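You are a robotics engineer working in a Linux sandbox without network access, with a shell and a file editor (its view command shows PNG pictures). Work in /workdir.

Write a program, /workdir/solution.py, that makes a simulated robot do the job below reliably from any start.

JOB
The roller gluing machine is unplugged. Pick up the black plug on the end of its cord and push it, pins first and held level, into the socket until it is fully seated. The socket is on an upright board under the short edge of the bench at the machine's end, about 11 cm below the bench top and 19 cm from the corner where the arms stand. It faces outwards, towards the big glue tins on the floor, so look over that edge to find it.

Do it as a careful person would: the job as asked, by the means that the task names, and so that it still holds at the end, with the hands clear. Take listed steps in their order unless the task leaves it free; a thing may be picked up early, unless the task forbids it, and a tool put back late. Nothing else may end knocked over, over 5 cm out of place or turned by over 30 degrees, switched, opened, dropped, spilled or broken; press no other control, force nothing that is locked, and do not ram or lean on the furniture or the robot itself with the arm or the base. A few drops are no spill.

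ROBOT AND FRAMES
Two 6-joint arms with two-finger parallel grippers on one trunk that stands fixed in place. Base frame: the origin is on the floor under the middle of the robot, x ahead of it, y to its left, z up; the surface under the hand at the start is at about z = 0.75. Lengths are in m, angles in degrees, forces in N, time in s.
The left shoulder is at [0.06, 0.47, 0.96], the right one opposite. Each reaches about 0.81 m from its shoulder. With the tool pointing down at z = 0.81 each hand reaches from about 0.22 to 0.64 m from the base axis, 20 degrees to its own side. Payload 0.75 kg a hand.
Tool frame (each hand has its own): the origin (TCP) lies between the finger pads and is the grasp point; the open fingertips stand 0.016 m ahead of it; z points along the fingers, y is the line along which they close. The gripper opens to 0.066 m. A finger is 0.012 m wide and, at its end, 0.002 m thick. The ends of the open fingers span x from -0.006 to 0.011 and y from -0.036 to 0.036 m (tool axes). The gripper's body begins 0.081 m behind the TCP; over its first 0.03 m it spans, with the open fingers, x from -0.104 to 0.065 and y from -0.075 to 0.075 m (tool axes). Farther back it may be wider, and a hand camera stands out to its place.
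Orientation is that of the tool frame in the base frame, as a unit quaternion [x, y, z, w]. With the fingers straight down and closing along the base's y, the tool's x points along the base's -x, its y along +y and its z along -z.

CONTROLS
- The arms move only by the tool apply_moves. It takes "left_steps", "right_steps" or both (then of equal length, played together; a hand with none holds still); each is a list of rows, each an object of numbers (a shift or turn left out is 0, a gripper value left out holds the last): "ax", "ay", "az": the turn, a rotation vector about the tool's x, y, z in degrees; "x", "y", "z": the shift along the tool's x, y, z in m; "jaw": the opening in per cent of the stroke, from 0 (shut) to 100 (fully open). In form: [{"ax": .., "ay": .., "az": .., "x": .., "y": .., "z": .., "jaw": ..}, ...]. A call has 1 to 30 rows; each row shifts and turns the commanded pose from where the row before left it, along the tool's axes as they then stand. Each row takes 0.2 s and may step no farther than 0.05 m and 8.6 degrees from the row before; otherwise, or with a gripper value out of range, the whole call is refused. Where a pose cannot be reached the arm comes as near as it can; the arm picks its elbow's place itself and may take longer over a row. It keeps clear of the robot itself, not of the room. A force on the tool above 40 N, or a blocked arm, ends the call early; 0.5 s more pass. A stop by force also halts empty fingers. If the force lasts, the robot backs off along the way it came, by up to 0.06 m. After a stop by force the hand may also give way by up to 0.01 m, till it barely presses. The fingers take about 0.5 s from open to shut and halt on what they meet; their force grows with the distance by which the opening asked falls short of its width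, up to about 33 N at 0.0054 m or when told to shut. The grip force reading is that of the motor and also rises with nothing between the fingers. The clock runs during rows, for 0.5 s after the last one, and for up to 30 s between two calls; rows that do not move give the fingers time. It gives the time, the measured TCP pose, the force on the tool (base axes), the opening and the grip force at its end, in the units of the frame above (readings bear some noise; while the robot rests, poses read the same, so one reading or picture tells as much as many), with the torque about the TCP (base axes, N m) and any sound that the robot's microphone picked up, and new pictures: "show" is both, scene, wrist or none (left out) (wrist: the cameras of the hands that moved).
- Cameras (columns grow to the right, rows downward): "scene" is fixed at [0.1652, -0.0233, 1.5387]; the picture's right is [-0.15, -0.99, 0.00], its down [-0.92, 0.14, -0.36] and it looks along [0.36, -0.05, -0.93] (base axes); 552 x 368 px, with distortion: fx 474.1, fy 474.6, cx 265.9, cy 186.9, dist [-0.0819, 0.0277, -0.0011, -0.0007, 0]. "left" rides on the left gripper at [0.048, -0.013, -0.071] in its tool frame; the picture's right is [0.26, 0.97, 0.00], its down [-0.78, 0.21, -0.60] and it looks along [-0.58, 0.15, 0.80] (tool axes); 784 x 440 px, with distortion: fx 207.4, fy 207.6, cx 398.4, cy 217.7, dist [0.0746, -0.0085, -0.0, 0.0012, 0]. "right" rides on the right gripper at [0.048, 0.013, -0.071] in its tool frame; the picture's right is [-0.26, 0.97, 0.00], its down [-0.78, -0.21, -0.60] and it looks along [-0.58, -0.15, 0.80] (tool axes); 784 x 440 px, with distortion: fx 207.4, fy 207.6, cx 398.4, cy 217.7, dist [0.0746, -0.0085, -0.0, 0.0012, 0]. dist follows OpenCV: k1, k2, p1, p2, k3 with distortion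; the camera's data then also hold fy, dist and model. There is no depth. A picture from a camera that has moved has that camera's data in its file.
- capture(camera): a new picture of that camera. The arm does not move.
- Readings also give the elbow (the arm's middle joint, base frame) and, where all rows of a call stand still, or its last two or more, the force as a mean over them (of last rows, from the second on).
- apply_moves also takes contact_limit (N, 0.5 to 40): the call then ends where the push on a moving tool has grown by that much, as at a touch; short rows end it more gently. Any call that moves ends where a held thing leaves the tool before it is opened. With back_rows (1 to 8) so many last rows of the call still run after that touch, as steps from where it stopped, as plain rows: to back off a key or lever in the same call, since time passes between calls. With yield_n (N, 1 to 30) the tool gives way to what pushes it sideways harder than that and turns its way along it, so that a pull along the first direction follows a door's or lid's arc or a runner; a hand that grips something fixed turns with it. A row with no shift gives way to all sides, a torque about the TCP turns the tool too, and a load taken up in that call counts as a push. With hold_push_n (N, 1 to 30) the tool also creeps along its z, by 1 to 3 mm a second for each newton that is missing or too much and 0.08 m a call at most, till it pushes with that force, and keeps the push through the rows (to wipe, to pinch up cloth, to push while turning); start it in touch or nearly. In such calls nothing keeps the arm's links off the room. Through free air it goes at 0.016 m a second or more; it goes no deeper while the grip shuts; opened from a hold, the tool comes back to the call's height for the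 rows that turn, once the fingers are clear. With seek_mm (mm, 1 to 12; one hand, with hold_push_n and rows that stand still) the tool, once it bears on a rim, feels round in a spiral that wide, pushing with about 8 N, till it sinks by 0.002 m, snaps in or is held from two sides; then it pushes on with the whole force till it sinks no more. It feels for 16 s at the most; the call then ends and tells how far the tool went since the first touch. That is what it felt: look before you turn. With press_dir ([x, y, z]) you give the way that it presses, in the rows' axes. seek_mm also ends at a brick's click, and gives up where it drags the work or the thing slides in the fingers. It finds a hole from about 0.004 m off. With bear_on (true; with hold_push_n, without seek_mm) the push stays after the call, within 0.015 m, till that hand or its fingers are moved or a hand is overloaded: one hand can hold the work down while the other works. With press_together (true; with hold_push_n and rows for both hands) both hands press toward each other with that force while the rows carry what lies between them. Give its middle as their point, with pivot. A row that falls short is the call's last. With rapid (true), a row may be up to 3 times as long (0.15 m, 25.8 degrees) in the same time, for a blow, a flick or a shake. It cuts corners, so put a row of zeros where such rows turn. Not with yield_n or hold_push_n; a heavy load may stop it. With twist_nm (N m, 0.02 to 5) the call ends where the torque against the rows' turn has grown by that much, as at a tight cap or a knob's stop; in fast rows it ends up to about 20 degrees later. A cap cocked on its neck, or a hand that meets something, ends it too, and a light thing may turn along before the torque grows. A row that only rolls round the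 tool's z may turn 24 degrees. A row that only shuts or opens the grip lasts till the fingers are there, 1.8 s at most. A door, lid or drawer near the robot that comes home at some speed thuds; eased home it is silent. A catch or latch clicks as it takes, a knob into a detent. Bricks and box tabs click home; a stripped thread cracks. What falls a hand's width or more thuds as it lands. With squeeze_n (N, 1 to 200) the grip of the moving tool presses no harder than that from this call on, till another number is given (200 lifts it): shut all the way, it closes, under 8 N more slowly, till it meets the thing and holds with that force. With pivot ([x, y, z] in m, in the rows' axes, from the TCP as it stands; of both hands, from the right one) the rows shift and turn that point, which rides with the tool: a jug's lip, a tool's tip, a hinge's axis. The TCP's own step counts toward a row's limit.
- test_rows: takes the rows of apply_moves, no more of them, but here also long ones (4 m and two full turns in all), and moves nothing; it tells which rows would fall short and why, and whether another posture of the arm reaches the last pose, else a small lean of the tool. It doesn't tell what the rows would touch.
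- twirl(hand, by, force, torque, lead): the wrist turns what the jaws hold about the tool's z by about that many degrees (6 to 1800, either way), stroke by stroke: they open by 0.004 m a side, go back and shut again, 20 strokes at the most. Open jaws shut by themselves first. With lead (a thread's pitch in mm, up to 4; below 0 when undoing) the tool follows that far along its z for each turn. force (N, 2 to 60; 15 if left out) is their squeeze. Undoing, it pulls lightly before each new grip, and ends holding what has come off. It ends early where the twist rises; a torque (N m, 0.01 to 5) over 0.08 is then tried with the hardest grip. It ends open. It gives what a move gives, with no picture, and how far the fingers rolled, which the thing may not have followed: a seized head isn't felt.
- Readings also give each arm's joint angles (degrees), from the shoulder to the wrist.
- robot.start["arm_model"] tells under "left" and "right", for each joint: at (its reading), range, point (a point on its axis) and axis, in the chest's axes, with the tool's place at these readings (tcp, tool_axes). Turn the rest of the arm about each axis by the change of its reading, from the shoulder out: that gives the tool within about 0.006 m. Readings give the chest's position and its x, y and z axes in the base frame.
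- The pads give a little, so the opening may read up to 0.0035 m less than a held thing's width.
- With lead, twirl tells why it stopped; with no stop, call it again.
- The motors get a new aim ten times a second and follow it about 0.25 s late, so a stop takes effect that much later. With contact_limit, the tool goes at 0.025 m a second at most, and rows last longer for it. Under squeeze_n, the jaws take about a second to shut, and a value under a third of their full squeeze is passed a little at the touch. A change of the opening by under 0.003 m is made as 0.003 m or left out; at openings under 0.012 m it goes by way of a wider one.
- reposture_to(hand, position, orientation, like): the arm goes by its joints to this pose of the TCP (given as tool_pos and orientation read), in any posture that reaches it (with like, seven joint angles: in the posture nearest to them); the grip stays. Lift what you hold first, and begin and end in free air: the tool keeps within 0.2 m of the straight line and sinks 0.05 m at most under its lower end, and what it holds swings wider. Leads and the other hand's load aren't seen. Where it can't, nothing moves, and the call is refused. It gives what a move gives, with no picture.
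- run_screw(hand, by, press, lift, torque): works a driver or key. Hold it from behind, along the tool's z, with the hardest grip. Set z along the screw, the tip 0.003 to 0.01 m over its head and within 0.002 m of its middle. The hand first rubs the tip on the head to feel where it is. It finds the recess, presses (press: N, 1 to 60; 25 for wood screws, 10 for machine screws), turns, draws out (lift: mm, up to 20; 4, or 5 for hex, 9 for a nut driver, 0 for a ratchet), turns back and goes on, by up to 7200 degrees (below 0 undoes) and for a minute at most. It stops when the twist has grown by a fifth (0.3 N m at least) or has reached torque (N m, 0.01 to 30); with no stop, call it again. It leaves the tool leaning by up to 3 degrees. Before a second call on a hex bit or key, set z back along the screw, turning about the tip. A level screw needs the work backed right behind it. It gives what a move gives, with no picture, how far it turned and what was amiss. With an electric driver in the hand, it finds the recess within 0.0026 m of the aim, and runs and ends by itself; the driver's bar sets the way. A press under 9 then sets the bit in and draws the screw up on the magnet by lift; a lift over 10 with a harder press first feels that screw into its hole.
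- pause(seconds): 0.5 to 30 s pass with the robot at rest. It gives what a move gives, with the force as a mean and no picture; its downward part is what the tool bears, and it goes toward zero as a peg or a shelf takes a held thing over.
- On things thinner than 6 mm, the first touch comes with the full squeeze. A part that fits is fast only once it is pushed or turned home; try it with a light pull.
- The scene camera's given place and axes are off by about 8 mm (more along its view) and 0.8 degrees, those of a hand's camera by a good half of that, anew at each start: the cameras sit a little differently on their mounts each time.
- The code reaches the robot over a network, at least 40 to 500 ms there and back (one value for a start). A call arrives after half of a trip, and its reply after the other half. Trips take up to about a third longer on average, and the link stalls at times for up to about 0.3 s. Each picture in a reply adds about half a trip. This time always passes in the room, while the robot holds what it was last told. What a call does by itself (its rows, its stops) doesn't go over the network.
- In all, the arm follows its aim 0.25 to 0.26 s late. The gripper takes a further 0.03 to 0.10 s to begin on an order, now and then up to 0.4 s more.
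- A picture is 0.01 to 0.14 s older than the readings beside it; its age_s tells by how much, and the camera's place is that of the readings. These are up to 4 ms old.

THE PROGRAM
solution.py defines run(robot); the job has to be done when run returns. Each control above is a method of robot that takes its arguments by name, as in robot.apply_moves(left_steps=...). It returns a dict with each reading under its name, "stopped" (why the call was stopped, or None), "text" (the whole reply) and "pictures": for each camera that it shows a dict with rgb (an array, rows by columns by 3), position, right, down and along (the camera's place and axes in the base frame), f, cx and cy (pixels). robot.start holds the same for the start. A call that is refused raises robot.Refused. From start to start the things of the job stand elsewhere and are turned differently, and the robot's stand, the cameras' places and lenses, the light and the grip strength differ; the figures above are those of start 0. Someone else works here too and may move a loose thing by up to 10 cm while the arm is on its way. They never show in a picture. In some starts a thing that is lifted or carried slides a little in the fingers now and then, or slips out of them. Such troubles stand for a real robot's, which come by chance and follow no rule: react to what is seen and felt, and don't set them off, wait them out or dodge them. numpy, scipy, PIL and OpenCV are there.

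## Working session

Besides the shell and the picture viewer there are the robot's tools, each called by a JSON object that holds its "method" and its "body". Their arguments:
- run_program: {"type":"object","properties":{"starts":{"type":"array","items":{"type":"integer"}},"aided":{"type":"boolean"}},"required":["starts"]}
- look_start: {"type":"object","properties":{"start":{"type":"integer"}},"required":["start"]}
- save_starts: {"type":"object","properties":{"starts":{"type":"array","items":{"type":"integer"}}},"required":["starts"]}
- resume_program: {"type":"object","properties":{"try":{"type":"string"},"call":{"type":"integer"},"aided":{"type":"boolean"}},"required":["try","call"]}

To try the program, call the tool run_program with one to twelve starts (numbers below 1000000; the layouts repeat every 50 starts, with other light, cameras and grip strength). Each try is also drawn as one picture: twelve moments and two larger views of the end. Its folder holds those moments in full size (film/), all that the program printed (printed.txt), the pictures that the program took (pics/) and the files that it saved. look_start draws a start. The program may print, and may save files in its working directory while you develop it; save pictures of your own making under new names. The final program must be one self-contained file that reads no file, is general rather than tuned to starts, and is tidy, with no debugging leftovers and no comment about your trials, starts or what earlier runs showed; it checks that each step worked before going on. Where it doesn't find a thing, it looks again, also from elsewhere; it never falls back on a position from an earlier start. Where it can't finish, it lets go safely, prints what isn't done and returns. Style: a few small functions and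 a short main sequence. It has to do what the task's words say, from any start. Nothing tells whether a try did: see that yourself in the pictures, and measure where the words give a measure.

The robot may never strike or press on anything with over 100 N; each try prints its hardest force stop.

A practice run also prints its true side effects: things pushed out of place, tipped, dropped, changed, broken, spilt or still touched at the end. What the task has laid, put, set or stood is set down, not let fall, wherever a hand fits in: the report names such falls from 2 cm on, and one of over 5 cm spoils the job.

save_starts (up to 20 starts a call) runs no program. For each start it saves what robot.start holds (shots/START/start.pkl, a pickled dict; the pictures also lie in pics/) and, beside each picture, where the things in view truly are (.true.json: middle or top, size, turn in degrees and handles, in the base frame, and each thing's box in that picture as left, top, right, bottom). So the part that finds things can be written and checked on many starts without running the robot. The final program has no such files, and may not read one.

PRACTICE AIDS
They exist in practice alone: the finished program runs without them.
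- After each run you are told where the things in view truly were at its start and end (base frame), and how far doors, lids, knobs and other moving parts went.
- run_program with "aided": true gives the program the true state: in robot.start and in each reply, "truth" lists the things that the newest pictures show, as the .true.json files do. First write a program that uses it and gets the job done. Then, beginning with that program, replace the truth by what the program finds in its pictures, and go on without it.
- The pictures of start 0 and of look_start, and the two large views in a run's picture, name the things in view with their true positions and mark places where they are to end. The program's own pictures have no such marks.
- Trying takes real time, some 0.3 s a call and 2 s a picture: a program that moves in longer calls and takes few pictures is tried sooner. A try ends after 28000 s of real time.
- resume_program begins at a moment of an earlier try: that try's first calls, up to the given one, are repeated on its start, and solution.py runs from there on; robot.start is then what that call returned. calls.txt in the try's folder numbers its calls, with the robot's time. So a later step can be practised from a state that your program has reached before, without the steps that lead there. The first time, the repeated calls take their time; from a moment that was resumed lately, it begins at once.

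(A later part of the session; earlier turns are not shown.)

```bash
cd /workdir && cat src/d_job.py
```

```text
# ---------------------------------------------------------------- finding the socket and the plug

FACING = turn(x=-90)           # the socket faces +y; a plug turned like this has its cord up
HAND_OVER = turn(z=195)        # the plug upright, its cord towards the left hand
TAKING, PLUGGING = (44, 50, 74, 75, 44, 110), (38, 33, 95, 46, 20, -61)        # postures of the left arm
RESTING = np.array([4, -16, 118, 0, 77, 4])
RAISING = np.array([0, -12, 0, 0, 0, 0])
SURVEY = turn(z=45) @ turn(y=160) @ shift(0.03, 0, -0.13)                      # the right tool, looking at the origin


def find_socket(left):
    """Looks back under the bench's edge, from further places if need be."""
    guesses = [shift(x, y, BENCH - 0.11) @ FACING for x in np.arange(0.33, 0.64, 0.025) for y in np.arange(-0.12, 0.12, 0.015)]
    for place in ((0.46, 0.13, 0.75), (0.40, 0.14, 0.72), (0.52, 0.14, 0.72), (0.46, 0.19, 0.78)):
        left.go(shift(*place) @ turn(x=-15) @ HAND_OVER @ boot_grip(50, 30), near=TAKING, jaw=100)
        view = left.look(calibrate=True)
        score, socket = best(view.find(SOCKET, at, 0.015, (5, 5, 5)) for at in view.search(SOCKET, guesses, 16, keep=3))
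        if score > 0.6:
            return socket
    raise Trouble("the socket was not found")


def plug_on_bench(view, corner, spread, expected=None):
    """The plug in a view of the bench, as expected, or standing on its pins or tipped either way; or None."""
    turns = [turn(z=yaw) @ turn(x=tilt) for yaw in range(0, 360, 20) for tilt in (-45, 0, 28)]
    fits = [view.find(PLUG, shift(*spot), spread, (15, 4, 10), turns) for spot in dark_spots(view, corner)[:3]]
    if expected is not None:
        score, plug = view.find(PLUG, expected, 0.03, (8, 8, 8))
        fits.append((score + 0.05, plug))
    score, plug = best(fits)
    if score < 0.55:
        return None
    boot_in_bench = plug[2, 1] > np.sin(np.radians(37))        # then the outline was matched end for end
    return plug @ turn(z=180 * boot_in_bench)


def find_plug(robot, left, right, socket):
    """The plug as the right hand sees it, and the scene camera's view, shifted to agree with that."""
    corner = socket[:2, 3] - (0.19, 0)
    scene = View(robot.capture(camera="scene")["pictures"]["scene"])
    scene.hidden = scene.cover([carry(arm.tool, HAND) for arm in (left, right)])
    seen = plug_on_bench(scene, corner, 0.008)
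    spots = [shift(*corner + step, BENCH + 0.025) for step in ((0.13, -0.1), (0.05, -0.18), (0.19, -0.07))]
    for spot in spots if seen is None else [seen] + spots:
        right.go(shift(*spot[:3, 3]) @ SURVEY, near=(45, 40, 70, 0, 60, 0), damping=0.01, jaw=100)
        plug = plug_on_bench(right.look(calibrate=True), corner, 0.025, seen)
        if plug is not None:
            if spot is seen and np.linalg.norm((plug - seen)[:2, 3]) < 0.05:
                scene.place = shift(*(plug - seen)[:3, 3]) @ scene.place
            return scene, plug
    raise Trouble("the plug was not found")


def follow(view, shape, guess, spread, name):
    """A thing that should be near the guess; searched for more widely if it is not."""
    found = view.find(shape, guess, spread, (5, 5, 5))
    if found[0] < 0.65:
        turns = [turn(*by) for by in itertools.product((-14, 0, 14), repeat=3) if np.count_nonzero(by) < 3]
        score, at = view.find(shape, guess, spread + 0.008, (8, 8, 8), turns)
        found = best([found, (score - 0.05, at)])
    if found[0] < 0.5:
        raise Trouble(f"the {name} is not where it should be")
    return found[1]


# ---------------------------------------------------------------- picking the plug up and handing it over

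def body_grip(lean, side, flip):
    """The right tool in the plug's frame: across the body from behind, leaning away from the cord."""
    return shift(0, 0.004, -0.006) @ turn(x=-lean) @ turn(y=side) @ aim((0, 0, -1), (0, flip, 0)) @ shift(-0.003, 0, -0.016)


def boot_grip(rise, swing):
    """The left tool in the plug's frame: across the cord's boot, slanting towards the body."""
    along = (turn(y=-swing) @ turn(x=rise))[:3, :3] @ (0, 0, -1)
    return shift(0, -0.0235, 0) @ aim(along, (0, 1, 0)) @ shift(-0.008, 0, -0.016)


def choose_boot_grip(left, socket):
    """The farther the socket, the more the hand has to point along the arm."""
    for grip in (boot_grip(50, 30), boot_grip(46, 35), boot_grip(42, 40)):
        if left.nearest(socket @ shift(z=0.02), inv(grip), np.array(PLUGGING, float), 0.01)[1] < left.high[1] - 3:
            break
    return grip


def strain(joints):
    """How hard a posture is on the arm: 0 when it is well within its reach."""
    return max(0, 18 - joints[2]) + 3 * max(0, joints[1] - 67) + max(0, 15 - joints[4]) + max(0, abs(joints[5]) - 165)


def crowding(view, clutter, tool):
    """How low the hand's corners hang over the bench and over the things on it."""
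    corners = carry(tool, HAND_CORNERS)
    u, v = np.int32(np.clip(view.pixels(corners), 0, view.size - 1)).T
    height = (corners[:, 2] - BENCH) / MM
    return 0.5 * clutter[v, u] @ np.maximum(170 - height, 0) + 2 * max(0, 60 - height.min())


def choose_body_grip(right, plug, meeting, scene):
    """The grip, the plug's pose in it, the postures for taking and giving, and whether the left hand has room then.
    The cord unwinds on the way. A grip that leans towards the cord leaves no room,
    and only serves to stand a tipped plug up, so that a better grip reaches it."""
    clutter = clutter_round(scene, plug[:3, 3])
    standing = shift(*meeting[:3, 3]) @ turn(z=-20) @ turn(x=12)
    leans = [(-45, -1, 100), (-30, -1, 100), (0, -1, 25), (10, -1, 10), (10, 1, 30)]
    leans += itertools.product((20, 30, 45), (1, -1), [0])
    choices = []
    for (lean, flip, tightness), side in itertools.product(leans, (0, -6, 6, -12, 12)):
        grip, squared, goal = body_grip(lean, side, flip), body_grip(lean, 0, flip), meeting if lean >= 0 else standing
        unwind = (heading(goal) + 30) % 360 - (heading(plug) + 30) % 360
        for take, give in itertools.product(right.postures(plug @ grip), right.postures(goal @ squared)):
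            winds = abs((give - take) @ (1, 0, 0, 0, 0, -1) - unwind) > 180
            cost = tightness + 3 * (strain(take) + strain(give)) + crowding(scene, clutter, plug @ grip)
            choices.append((cost + 3 * abs(side) + 0.2 * abs(lean - 25) + 30 * winds, grip, inv(squared), take, give, lean >= 0))
    insist(choices, "the plug is out of reach")
    return min(choices, key=lambda choice: choice[0])[1:]


def pick_up(right, scene, plug, meeting):
    """Takes the plug by its body and holds it up for the left hand."""
    grip, held, take, give, leaves_room = choose_body_grip(right, plug, meeting, scene)
    _p('grip', between(np.eye(4), grip)[:3] * 1000, grip[:3, 2], take, give, leaves_room)
    right.reach(take + RAISING)
    for height, spread in ((0.05, 0.02), (0.02, 0.006)):
        insist(right.go(shift(z=height) @ plug @ grip, near=take, stride=0.02), "the right hand met something")
        plug = follow(right.look(calibrate=True), PLUG, plug, spread, "plug")
    insist(right.go(plug @ grip, within=0.002, stride=0.015), "the right hand met something")
    insist(right.take(held, 0.031, 0.040), "the plug was not gripped")
    insist(right.go(shift(z=0.04) @ right.tool, stride=0.015), "the plug was not lifted")
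    for joints in (give + RAISING / 2, give):
        insist(right.reach(joints, stride=0.02) and right.width > 0.031, "the plug left the right hand")
    if not leaves_room:
        right.taken_at = right.joints
        raise Trouble("the plug had to be stood up first")


def plug_on_offer(view, right, guess, spread):
    """The plug between the right fingers, as the left hand sees it."""
    shape = PLUG + [(carry(inv(right.held), part), None) for part in fingers(right.width + 0.001, 16, -60)]
    turns = [turn(z=yaw) @ turn(x=tilt) for yaw in (-7, 0, 7) for tilt in (-16, -8, 0, 8, 16)]
    score, plug = view.find(shape, guess, spread, (6, 6, 6), turns)
    return plug if score > 0.65 else follow(view, shape, guess, spread + 0.01, "plug")


def hand_over(right, left, grip):
    """The left hand takes the plug by the boot, and the right hand goes to rest."""
    plug = right.tool @ right.held
    for back, spread, jaw in ((0.08, 0.05, 100), (0.045, 0.012, 100), (0.02, 0.006, 45)):
        done = left.go(plug @ grip @ shift(z=-back), near=TAKING, damping=0.01, stride=back / 2, jaw=jaw)
        insist(done, "the left hand met something")
        plug = plug_on_offer(left.look(calibrate=back > 0.05), right, plug, spread)
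    for _ in range(4):
        insist(left.go(plug @ grip, within=0.001, stride=0.01), "the left hand met something")
        plug = plug_on_offer(left.look(), right, plug, 0.004)
        _p('   boot', between(plug @ grip, left.tool) * (1e3, 1e3, 1e3, 1, 1, 1))
        if np.linalg.norm(between(plug @ grip, left.tool)[:3]) < 0.0025:
            break
    insist(left.take(inv(left.tool) @ plug, 0.008, 0.012), "the boot was not gripped")
    right.grip(100)
    right.go(right.tool @ shift(z=-0.06))
    right.reach(RESTING)
    left.held = inv(left.tool) @ follow(left.look(), PLUG, left.tool @ left.held, 0.006, "plug")
    _p('   held', between(inv(grip), left.held) * (1e3, 1e3, 1e3, 1, 1, 1))
    insist(np.linalg.norm(between(inv(grip), left.held)[3:]) < 15, "the plug sits askew in the left hand")


def set_down(arm):
    """Lowers the held plug on to the bench where it was taken: turned elsewhere, its cord would twist it over."""
    plug = arm.forward(arm.taken_at)[0] @ arm.held
    plug = shift(z=BENCH - carry(plug, np.vstack([BODY] + PINS))[:, 2].min()) @ plug
    arm.reach(arm.taken_at + RAISING / 2, stride=0.02)
    arm.go(shift(z=-0.003) @ plug, arm.held, stride=0.01)


def clear_hands(left, right):
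    """Puts a held plug back on the bench, and takes both hands up and away, open."""
    if left.tool[2, 3] < BENCH:
        left.go(shift(y=0.05) @ left.tool, damping=0.5, stride=0.01)
        left.go(shift(z=0.16) @ left.tool, stride=0.02)
    for arm, jaw in ((left, 45), (right, 100)):
        if arm.holds():
            set_down(arm)
        arm.grip(jaw)
        arm.go(arm.tool @ shift(z=-0.05), damping=0.5, stride=0.015)
        arm.reach(arm.joints + RAISING)
        arm.reach(RESTING)


# ---------------------------------------------------------------- plugging in

def plug_in_fingers(view, left):
    """The plug held by its boot. Between flat pads it swings two ways but hardly slides, unless the picture says so."""
    guess, pads = left.tool @ left.held, shift(y=-0.027) @ aim((0, 1, 0), left.held[1, :3])
    shape = [(carry(inv(pads), part), weight) for part, weight in PLUG]
    score, at = view.fit(shape, guess @ pads, guess @ pads, (0.0002, 0.0005, 0.0005, 2, 0.5, 3), (2, 2, 1.5, 1.5, 1, 1))
    _p('   pads', round(score, 2), between(guess @ pads, at) * (1e3, 1e3, 1e3, 1, 1, 1))
    score, plug = best([(score, at @ inv(pads)), (lambda s, p: (s - 0.07, p))(*view.find(PLUG, guess, 0.004, (5, 5, 5)))])
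    return plug if score > 0.55 else follow(view, PLUG, guess, 0.004, "plug")


def sight(left, socket, spread=0.004):
    """Sees the held plug and the socket in one picture; gives the socket and the pin tips' shift and turn from it."""
    insist(left.holds(), "the plug left the left hand")
    view = left.look()
    plug = plug_in_fingers(view, left)
    left.held = inv(left.tool) @ plug
    view.hidden |= view.cover([carry(plug, part) for part in [BODY, BOOT] + PINS], 3)
    socket = follow(view, SOCKET, socket, spread, "socket")
    _p('   tips', between(socket, plug @ PIN_TIPS) * (1e3, 1e3, 1e3, 1, 1, 1), _depth())
    return socket, between(socket, plug @ PIN_TIPS)


def bring_to_socket(left, socket):
    insist(left.go(shift(0, 0.07, 0.16) @ socket, left.held, PLUGGING, damping=0.01, stride=0.02), "the plug was not carried")
    left.held = inv(left.tool) @ follow(left.look(), PLUG, left.tool @ left.held, 0.006, "plug")
    for rise, gap, spread in ((0.04, 0.06, 0.03), (0.015, 0.03, 0.01), (0.005, 0.014, 0.01)):
        insist(left.go(socket @ shift(0, -rise, gap), left.held @ PIN_TIPS, stride=0.015), "the plug was not carried")
        socket = sight(left, socket, spread)[0]
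    return socket


def start_pins(left, socket):
    """Steers the pins into the holes, picture by picture, till they are deep enough to bear the plug."""
    deepest, idle = 1, 0
    _checkpoint(left, socket)
    for _ in range(60):
        socket, miss = sight(left, socket)
        off, gap, tilt = np.hypot(*miss[:2]), miss[2], np.linalg.norm(miss[3:])
        deepest, idle = (gap, 0) if gap < deepest - 0.0005 else (deepest, idle + 1)
        if tilt < 5 and gap < (-0.007 if idle < 3 else -0.005):
            return socket
        if idle > 4:
            gap, deepest = 0.007, 1
        elif gap < 0.003 and off < 0.002 and tilt < 4:
            gap -= 0.004
        else:
            gap = gap - 0.0005 if gap < -0.002 else max(0.6 * gap - 0.001, 0.001)
        left.go(socket @ shift(z=gap), left.held @ PIN_TIPS, damping=0.1 if gap > 0.004 else 0.5, stride=0.01)
    raise Trouble("the pins did not go into the holes")


def inspect(left, socket):
    """The socket, and how far the back of the plug in it stands off its face."""
    view = left.look()
    fingers_alone = view.hidden
    view.hidden = view.hidden | view.cover([carry(socket, block((-20, 20), (-45, 22), (0, 42), 5))])
    socket = follow(view, SOCKET, socket, 0.01, "socket")
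    view.hidden = fingers_alone
    guesses = [socket @ shift(z=z) for z in np.arange(0.012, 0.03, 0.003)]
    score, plug = best(view.fit(PLUG, at, at, (0.0005, 0.001, 0.003, 2, 2, 2), (2, 1.5, 1, 1)) for at in guesses)
    _p('   tips', round(score, 2), between(socket, plug @ PIN_TIPS) * (1e3, 1e3, 1e3, 1, 1, 1), _depth())
    insist(score > 0.4, "the plug did not stay in the socket")
    return socket, between(socket, plug)[2] + 0.012


def push(left, socket, tip, back):
    """Pushes on the middle of the plug's back with shut fingertips, ever harder; tells whether the plug clicked."""
    left.grip(0)
    left.go(socket @ shift(z=back + 0.003), tip, within=0.002, stride=0.01, damping=0.2)
    start, clicked = between(socket, left.tool @ tip), False
    _p('   finger', start * (1e3, 1e3, 1e3, 1, 1, 1))
    for force in (6, 12, 17, 22, 27, 32, 38):
        done = left.press(socket @ shift(z=between(socket, left.tool @ tip)[2]), tip, -force * socket[:3, 2])
        now, clicked = between(socket, left.tool @ tip), "snap" in str(left.reply.get("heard"))
        _p('   finger', force, now * (1e3, 1e3, 1e3, 1, 1, 1))
        if clicked or not done or np.hypot(*(now - start)[:2]) > 0.008:
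            break
    left.relax()
    left.go(shift(-0.005, 0.025, 0.01) @ left.tool, stride=0.01, damping=0.5)
    left.grip(100)
    return clicked


def press_home(left, socket, grip):
    """Lets go of the boot, which lies too far from the pins' line for a firm push, and pushes the plug's back."""
    left.relax()
    left.grip(45)
    left.go(shift(-0.015, 0.04, 0.015) @ left.tool, stride=0.01, damping=0.5)
    tip = inv(aim(grip[:3, 2], (0, 0, 1)) @ shift(0.002, 0, -0.016))
    _checkpoint(left, socket, grip)
    left.go(socket @ shift(0, -0.01, 0.065), tip, damping=0.2, jaw=100)
    socket, back = inspect(left, socket)
    for _ in range(5):
        left.go(socket @ shift(z=back + 0.01), tip, stride=0.01, damping=0.2)
        socket, back = inspect(left, socket)
        clicked = push(left, socket, tip, back)
        socket, back = inspect(left, socket)
        if clicked and back < 0.026:
            return
    raise Trouble("the plug is in the socket but did not click home")


def fetch_and_start(robot, left, right, socket, grip):
    """Gets the pins into the socket; after a mishap it clears the hands and begins again."""
    meeting = shift(socket[0, 3] - 0.06, socket[1, 3] - 0.10, BENCH + 0.07) @ HAND_OVER
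    for tries_left in range(5, -1, -1):
        try:
            pick_up(right, *find_plug(robot, left, right, socket), meeting)
            hand_over(right, left, grip)
            return start_pins(left, bring_to_socket(left, socket))
        except Trouble as trouble:
            _p('TROUBLE', trouble)
            if not tries_left:
                raise
            print(f"Once more: {trouble}.")
            clear_hands(left, right)
            socket = find_socket(left)


def run(robot):
    left, right = Arm(robot, "left"), Arm(robot, "right")
    try:
        right.reach(RESTING)
        socket = find_socket(left)
        grip = choose_boot_grip(left, socket)
        socket = fetch_and_start(robot, left, right, socket, grip)
        press_home(left, socket, grip)
        left.go(shift(-0.03, 0.06, 0.08) @ left.tool, damping=0.5)
        print("The plug is seated in the socket.")
    except (Trouble, robot.Refused) as trouble:
        print(f"The plug is not seated: {trouble}.")
        clear_hands(left, right)
```

```bash
cd /workdir && cat src/b_vision.py src/z_debug.py build.sh; ls runs | tail -20; ls dev
```

```text
# ---------------------------------------------------------------- seeing

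GLARE = 0.35        # pixels by which the bright side of an edge spreads over the dark one


def best(fits):
    return max(fits, key=lambda fit: fit[0], default=(0, None))


class View:
    """A picture, the camera that took it, and the fitting of outlines to its edges."""

    def __init__(self, picture, place=None):
        axes = np.column_stack([picture[k] for k in ("right", "down", "along")])
        self.place = pose(axes, picture["position"]) if place is None else place
        self.lens = np.array([[picture["f"], 0, picture["cx"]], [0, picture["fy"], picture["cy"]], [0, 0, 1]])
        self.dist = np.array(picture["dist"], float)
        self.rgb = np.asarray(picture["rgb"], np.float32)
        self.grey = self.rgb @ np.float32([0.45, 0.45, 0.1])
        self.level = cv2.GaussianBlur(self.grey, (0, 0), 5) + 15
        self.size = np.array(self.grey.shape[::-1])
        self.hidden = np.zeros(self.grey.shape, np.uint8)

    def pixels(self, points):
        p = carry(inv(self.place), points)
        xy = p[:, :2] / np.maximum(p[:, 2:], 0.2 * np.linalg.norm(p, axis=1, keepdims=True))
        r2 = np.minimum((xy * xy).sum(1, keepdims=True), 4)
        xy = xy * (1 + self.dist[0] * r2 + self.dist[1] * r2 * r2) + r2 * self.dist[3:1:-1] \
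            + 2 * xy * (xy @ self.dist[3:1:-1])[:, None]
        return xy * self.lens.diagonal()[:2] + self.lens[:2, 2]

    def rays(self, pixels):
        xy = cv2.undistortPoints(np.float64(pixels).reshape(-1, 1, 2), self.lens, self.dist)[:, 0]
        return np.column_stack([xy, np.ones(len(xy))]) @ self.place[:3, :3].T

    def cover(self, parts, margin=0):
        mask = np.zeros(self.grey.shape, np.uint8)
        for part in parts:
            hull = np.int32(np.round(cv2.convexHull(np.float32(self.pixels(part)))))
            cv2.fillConvexPoly(mask, hull, 1)
            if margin:
                cv2.polylines(mask, [hull], True, 1, 2 * margin)
        return mask

    def outline(self, shape, at):
        """Points on the shape's outline (own frame), their outward normals in the picture, and their signs."""
        found, hulls = [], []
        for part, sign in shape:
            uv = self.pixels(carry(at, part))
            k = cv2.convexHull(np.float32(uv), returnPoints=False)[:, 0]
            hulls.append(uv[k])
            if sign is not None:
                k = np.r_[k, k[0]]
                run = np.r_[0, np.cumsum(np.linalg.norm(np.diff(uv[k], axis=0), axis=1))]
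                s = np.arange(0, run[-1], 2.0)
                on, ahead, behind = (np.column_stack([np.interp((s + d) % run[-1], run, c)
                                                      for c in np.column_stack([uv[k], part[k]]).T])
                                     for d in (0, 1, -1))
                normal = unit((ahead - behind)[:, 1::-1] * (1, -1))
                found.append(np.column_stack([on, normal, np.full(len(s), sign), np.full(len(s), len(hulls) - 1)]))
        found = np.vstack(found)
        found = found[np.all((found[:, :2] > 3) & (found[:, :2] < self.size - 4), axis=1)]
        for i, hull in enumerate(hulls):
            sides = unit((np.roll(hull, -1, 0) - hull)[:, ::-1] * (1, -1))
            outside = (found[:, :2] @ sides.T - (hull * sides).sum(1)).max(1) > 1.5
            found = found[outside | (found[:, 8] == i) | (found[:, 7] * (shape[i][1] or 0) < 0)]
        found = found[self.hidden[np.int32(found[:, 1]), np.int32(found[:, 0])] == 0]
        return found[:, 2:5], found[:, 5:7], found[:, 7]

    def slopes(self, blur):
        soft = cv2.GaussianBlur(self.grey, (0, 0), blur)
        return np.dstack(np.gradient(soft)[::-1]) * (blur + 0.7) / self.level[..., None]

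    @staticmethod
    def edges(slopes, uv, normal, sign):
        """How strongly the picture brightens outwards (sign 1), darkens (-1) or does either (0) at uv[point, k]."""
        rise = (cv2.remap(slopes, np.float32(uv), None, cv2.INTER_LINEAR) * normal[:, None]).sum(2)
        return rise * np.sign(sign)[:, None]

    def search(self, shape, guesses, reach, keep=4):
        """Slides each guess across the picture by up to reach pixels; gives the best poses."""
        slopes, ranked = self.slopes(1.8), []
        steps = np.array(list(itertools.product(np.arange(-reach, reach + 1, 2.0), repeat=2)))
        for at in guesses:
            points, normal, sign = (a[::2] for a in self.outline(shape, at))
            if len(points) > 8:
                uv = self.pixels(carry(at, points))[:, None] + steps
                score = np.abs(sign) @ np.tanh(self.edges(slopes, uv, normal, sign) / 0.15) / (np.abs(sign).sum() + 8)
                here = self.pixels([at[:3, 3]])[0]
                rays = unit(self.rays([here, here + steps[score.argmax()]]))
                slide = (rays[1] - rays[0]) * np.linalg.norm(at[:3, 3] - self.place[:3, 3])
                ranked.append((score.max(), shift(*slide) @ at))
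        return [at for _, at in sorted(ranked, key=lambda r: -r[0])[:keep]]

    def fit(self, shape, at, prior, doubt, widths=(3, 3, 2, 2, 1.5, 1.5, 1, 1)):
        """Draws the outline on to the edges, held to prior with the doubt (m, degrees); gives a score and the pose."""
        slopes, across = self.slopes(0.7), np.arange(-8, 8.1, 0.25)
        stiffness, tiny = np.diag(1 / np.square(doubt)), np.array([1e-5] * 3 + [1e-2] * 3)
        for width in widths:
            points, normal, sign = self.outline(shape, at)
            if len(points) < 10:
                return 0, at
            uv = self.pixels(carry(at, points))
            outward = (across - GLARE * np.sign(sign)[:, None])[..., None] * normal[:, None]
            edge = np.maximum(self.edges(slopes, uv[:, None] + outward, normal, sign), 0)
            peak = np.zeros_like(edge)
            peak[:, 1:-1] = np.tanh(edge[:, 1:-1] / 0.12) ** 2 * (edge[:, 1:-1] > edge[:, :-2]) * (edge[:, 1:-1] >= edge[:, 2:])
            jac = np.column_stack([((self.pixels(carry(moved(at, d), points)) - uv) * normal).sum(1)
                                   for d in np.diag(tiny)]) / tiny
            step = np.zeros(6)
            for _ in range(4):
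                like = peak * np.exp(-0.5 * ((across - (jac @ step)[:, None]) / width) ** 2)
                like *= np.abs(sign)[:, None] / (like.sum(1, keepdims=True) + 0.25)
                weight = like.sum(1)[:, None] / (4 * width ** 2)
                step = np.linalg.solve(jac.T @ (weight * jac) + stiffness,
                                       jac.T @ (like @ across) / (4 * width ** 2) + stiffness @ between(at, prior))
            at = moved(at, step)
        agree = (np.sqrt(peak) * np.exp(-0.5 * (across - (jac @ step)[:, None]) ** 2)).max(1)
        return np.abs(sign) @ agree / (np.abs(sign).sum() + 10), at

    def find(self, shape, guess, spread, doubt, turns=(np.eye(4),)):
        """The best fit within spread (m) of the guess, tried with each of the turns: its score and its pose."""
        sight = guess[:3, 3] - self.place[:3, 3]
        far = np.linalg.norm(sight)
        depths = 0.03 * np.arange(-int(spread / far / 0.03), int(spread / far / 0.03) + 1)
        guesses = [shift(*sight * depth) @ guess @ other for depth in depths for other in turns]
        starts = self.search(shape, guesses, 2 * np.ceil(0.6 * spread / far * self.lens[0, 0]), keep=6)
        return best([(0, guess)] + [self.fit(shape, at, at, [spread] * 3 + list(doubt)) for at in starts])

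    def from_above(self, low, high, level):
        """A map of the level plane between two corners, 2 mm a pixel: its points and how wood-like each looks."""
        x, y = np.meshgrid(np.arange(low[0], high[0], 2 * MM), np.arange(low[1], high[1], 2 * MM))
        points = np.dstack([x, y, np.full(x.shape, level)])
        uv = np.float32(self.pixels(points.reshape(-1, 3)).reshape(*x.shape, 2))
        logs = np.log(cv2.GaussianBlur(self.rgb, (0, 0), 0.8) + 12)
        woody = np.minimum(logs[..., 1], np.log(180)) + 2 * (logs[..., 0] - logs[..., 2])
        woody[self.hidden > 0] = np.nan
        return points, cv2.remap(np.float32(woody), uv, None, cv2.INTER_NEAREST, borderValue=np.nan)


def dark_spots(view, corner):
    """Places on the bench where a dark, plug-sized thing has bare wood round it, the likeliest first."""
    points, woody = view.from_above(corner + (-0.08, -0.42), corner + (0.46, 0.08), BENCH + 0.025)

    def round_about(radius):
        angles = np.linspace(0, 2 * np.pi, 24, endpoint=False)
        steps = np.int32(np.round(radius * np.column_stack([np.cos(angles), np.sin(angles)])))
        return np.sort([np.roll(woody, step, (0, 1)) for step in steps], axis=0)

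    score = np.nan_to_num(round_about(21)[7] - np.maximum(round_about(6)[20], round_about(2)[20]))
    score[np.isnan(round_about(21)[17] + round_about(12)[23])] = 0
    score = cv2.GaussianBlur(score, (0, 0), 2)
    peaks = (score == cv2.dilate(score, np.ones((31, 31)))) & (score > 0.4)
    peaks[:35], peaks[-35:], peaks[:, :35], peaks[:, -35:] = (False,) * 4
    return points[peaks][np.argsort(-score[peaks])]


def clutter_round(view, spot):
    """Marks what differs from the bare wood round a spot on the bench."""
    logs = np.log(cv2.medianBlur(np.uint8(view.rgb), 13) + 12.0)
    logs -= np.median(logs[view.cover([spot + ring((0, 0, 0), 60, 2)]) > 0], axis=0)
    differs = (np.abs(logs).max(2) > 0.5) | (np.ptp(logs, axis=2) > 0.14)
    differs[view.cover([spot + ring((0, 0, 0), 40, 2)]) > 0] = False
    return cv2.dilate(np.uint8(differs), np.ones((21, 21)))


# ======== DEBUG (not part of the final program)
import pickle, sys, time, traceback
np.set_printoptions(precision=1, suppress=True, linewidth=220)
_F = open('debug.txt', 'w')
def _p(*a): print(*a, file=_F, flush=True)
LOG = []; STATE = dict(calls=0, truth={}, n=0, t=0)
def _ypr(T): return np.round(Rotation.from_matrix(T[:3,:3]).as_euler('ZXY',degrees=True),1)
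def _tr():
    t = STATE['truth'].get('roller gluing machine plug')
    return '' if t is None else f"T{np.round(np.array(t['centre'])*1000)} y{t['yaw']} t{t['tilt']}"
def _depth():
    t, s = STATE['truth'].get('roller gluing machine plug'), STATE['truth'].get('socket')
    return '' if not (t and s) else f"T{(t['centre'][1]-s['centre'][1])*1000-33:.0f}/{t['tilt']}"
def _checkpoint(arm, *more):
    pickle.dump(dict(call=STATE['calls'], arm={k: v for k, v in vars(arm).items() if k not in ('robot', 'reply')}, more=more), open(f"ckpt{STATE['calls']}.pkl", 'wb'))
class _Spy:
    def __init__(s, robot):
        s._r = robot; s.start = robot.start; s.Refused = robot.Refused; s._see(robot.start)
    def _see(s, r):
        STATE['t'] = r.get('time_s') or STATE['t']
        for t in r.get('truth') or []: STATE['truth'][t['name']] = t
    def __getattr__(s, name):
        def f(**k):
            r = getattr(s._r, name)(**k); STATE['calls'] += 1; s._see(r); STATE['reply'] = r
            if r['stopped'] or 'out of reach' in r['text'] or r.get('heard'):
                _p('  !!', STATE['calls'], _who(), r['stopped'], r.get('heard'), [l[:150] for l in r['text'].split('\n') if 'reach' in l])
            return r
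        return f
def _who():
    return '>'.join(f.name for f in traceback.extract_stack() if f.filename == traceback.extract_stack()[-1].filename and f.name not in ('run','_run','f','_who','_find','_drive','_look','<listcomp>','<genexpr>'))
_find0, _drive0, _look0, _run = View.find, Arm.drive, Arm.look, run
def _find(self, shape, guess, *a, **k):
    t0 = time.process_time(); score, at = _find0(self, shape, guess, *a, **k)
    name = 'socket' if shape[0][0] is SOCKET[0][0] else 'plug' if shape[0][0] is BODY else 'tips'
    d = between(guess, at) * ([1000] * 3 + [1] * 3)
    _p(f"c{STATE['calls']} t{STATE['t']:.0f} #{len(LOG)} {_who()} {name} {score:.2f} at {at[:3,3]*1000} {_ypr(at)} d {d} ({time.process_time()-t0:.1f}s)", _tr() if name == 'plug' else '')
    LOG.append(dict(name=name, who=_who(), picture=self._pic, place=self.place.copy(), hidden=np.packbits(self.hidden > 0), shape=shape, guess=guess, args=(a, k), at=at, score=score, call=STATE['calls'], truth=dict(STATE['truth']), reply={k: v for k, v in STATE['reply'].items() if k != 'pictures'}))
    return score, at
_init0 = View.__init__
def _init(self, picture, *a): _init0(self, picture, *a); self._pic = picture
def _drive(self, aims, **k):
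    ok = _drive0(self, aims, **k); r = self.reply
    if k.get("show") is None: _p(f"  c{STATE['calls']} {_who()} {self.side} p{self.tool[:3,3]*1000} q{self.joints} lag{self.sent-self.joints} w{self.width*1000:.1f} F{np.array(r.get(self.side+'_mean force') or r[self.side+'_force'])}", k or '')
    return ok
View.find, Arm.drive, View.__init__ = _find, _drive, _init
def run(robot):
    try: _run(_Spy(robot))
    except Exception: _p(traceback.format_exc()); print(traceback.format_exc()[-300:])
    pickle.dump(LOG, open('log.pkl', 'wb'))
#!/bin/sh
cd /workdir; cat src/a_geometry.py src/b_vision.py src/c_arm.py src/d_job.py > solution.py
[ "$1" = final ] || cat $1 src/z_debug.py >> solution.py
python -c "import ast;ast.parse(open('solution.py').read())"
027_start3
027_start6
027_start8
028_start23
028_start3
028_start53
028_start58
028_start8
029_start12
029_start16
029_start17
029_start18
029_start19
029_start20
029_start21
029_start22
030_start0
030_start27
030_start29
030_start9
arm.py
base.py
brief.sh
crop.py
depth.py
e10.py
e11.py
e12.py
e13.py
e2.py
e3.py
e4.py
e5.py
e6.py
e7.py
e8.py
e9.py
geom.py
grips.py
grips2.py
hand.py
hsearch.py
kin.py
lags.py
mont.py
mounts.pkl
offer.py
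reach.py
reach2.py
reach3.py
shapefit.py
show.py
spots.py
stiff.py
tools.py
track.py
zoom.py
```

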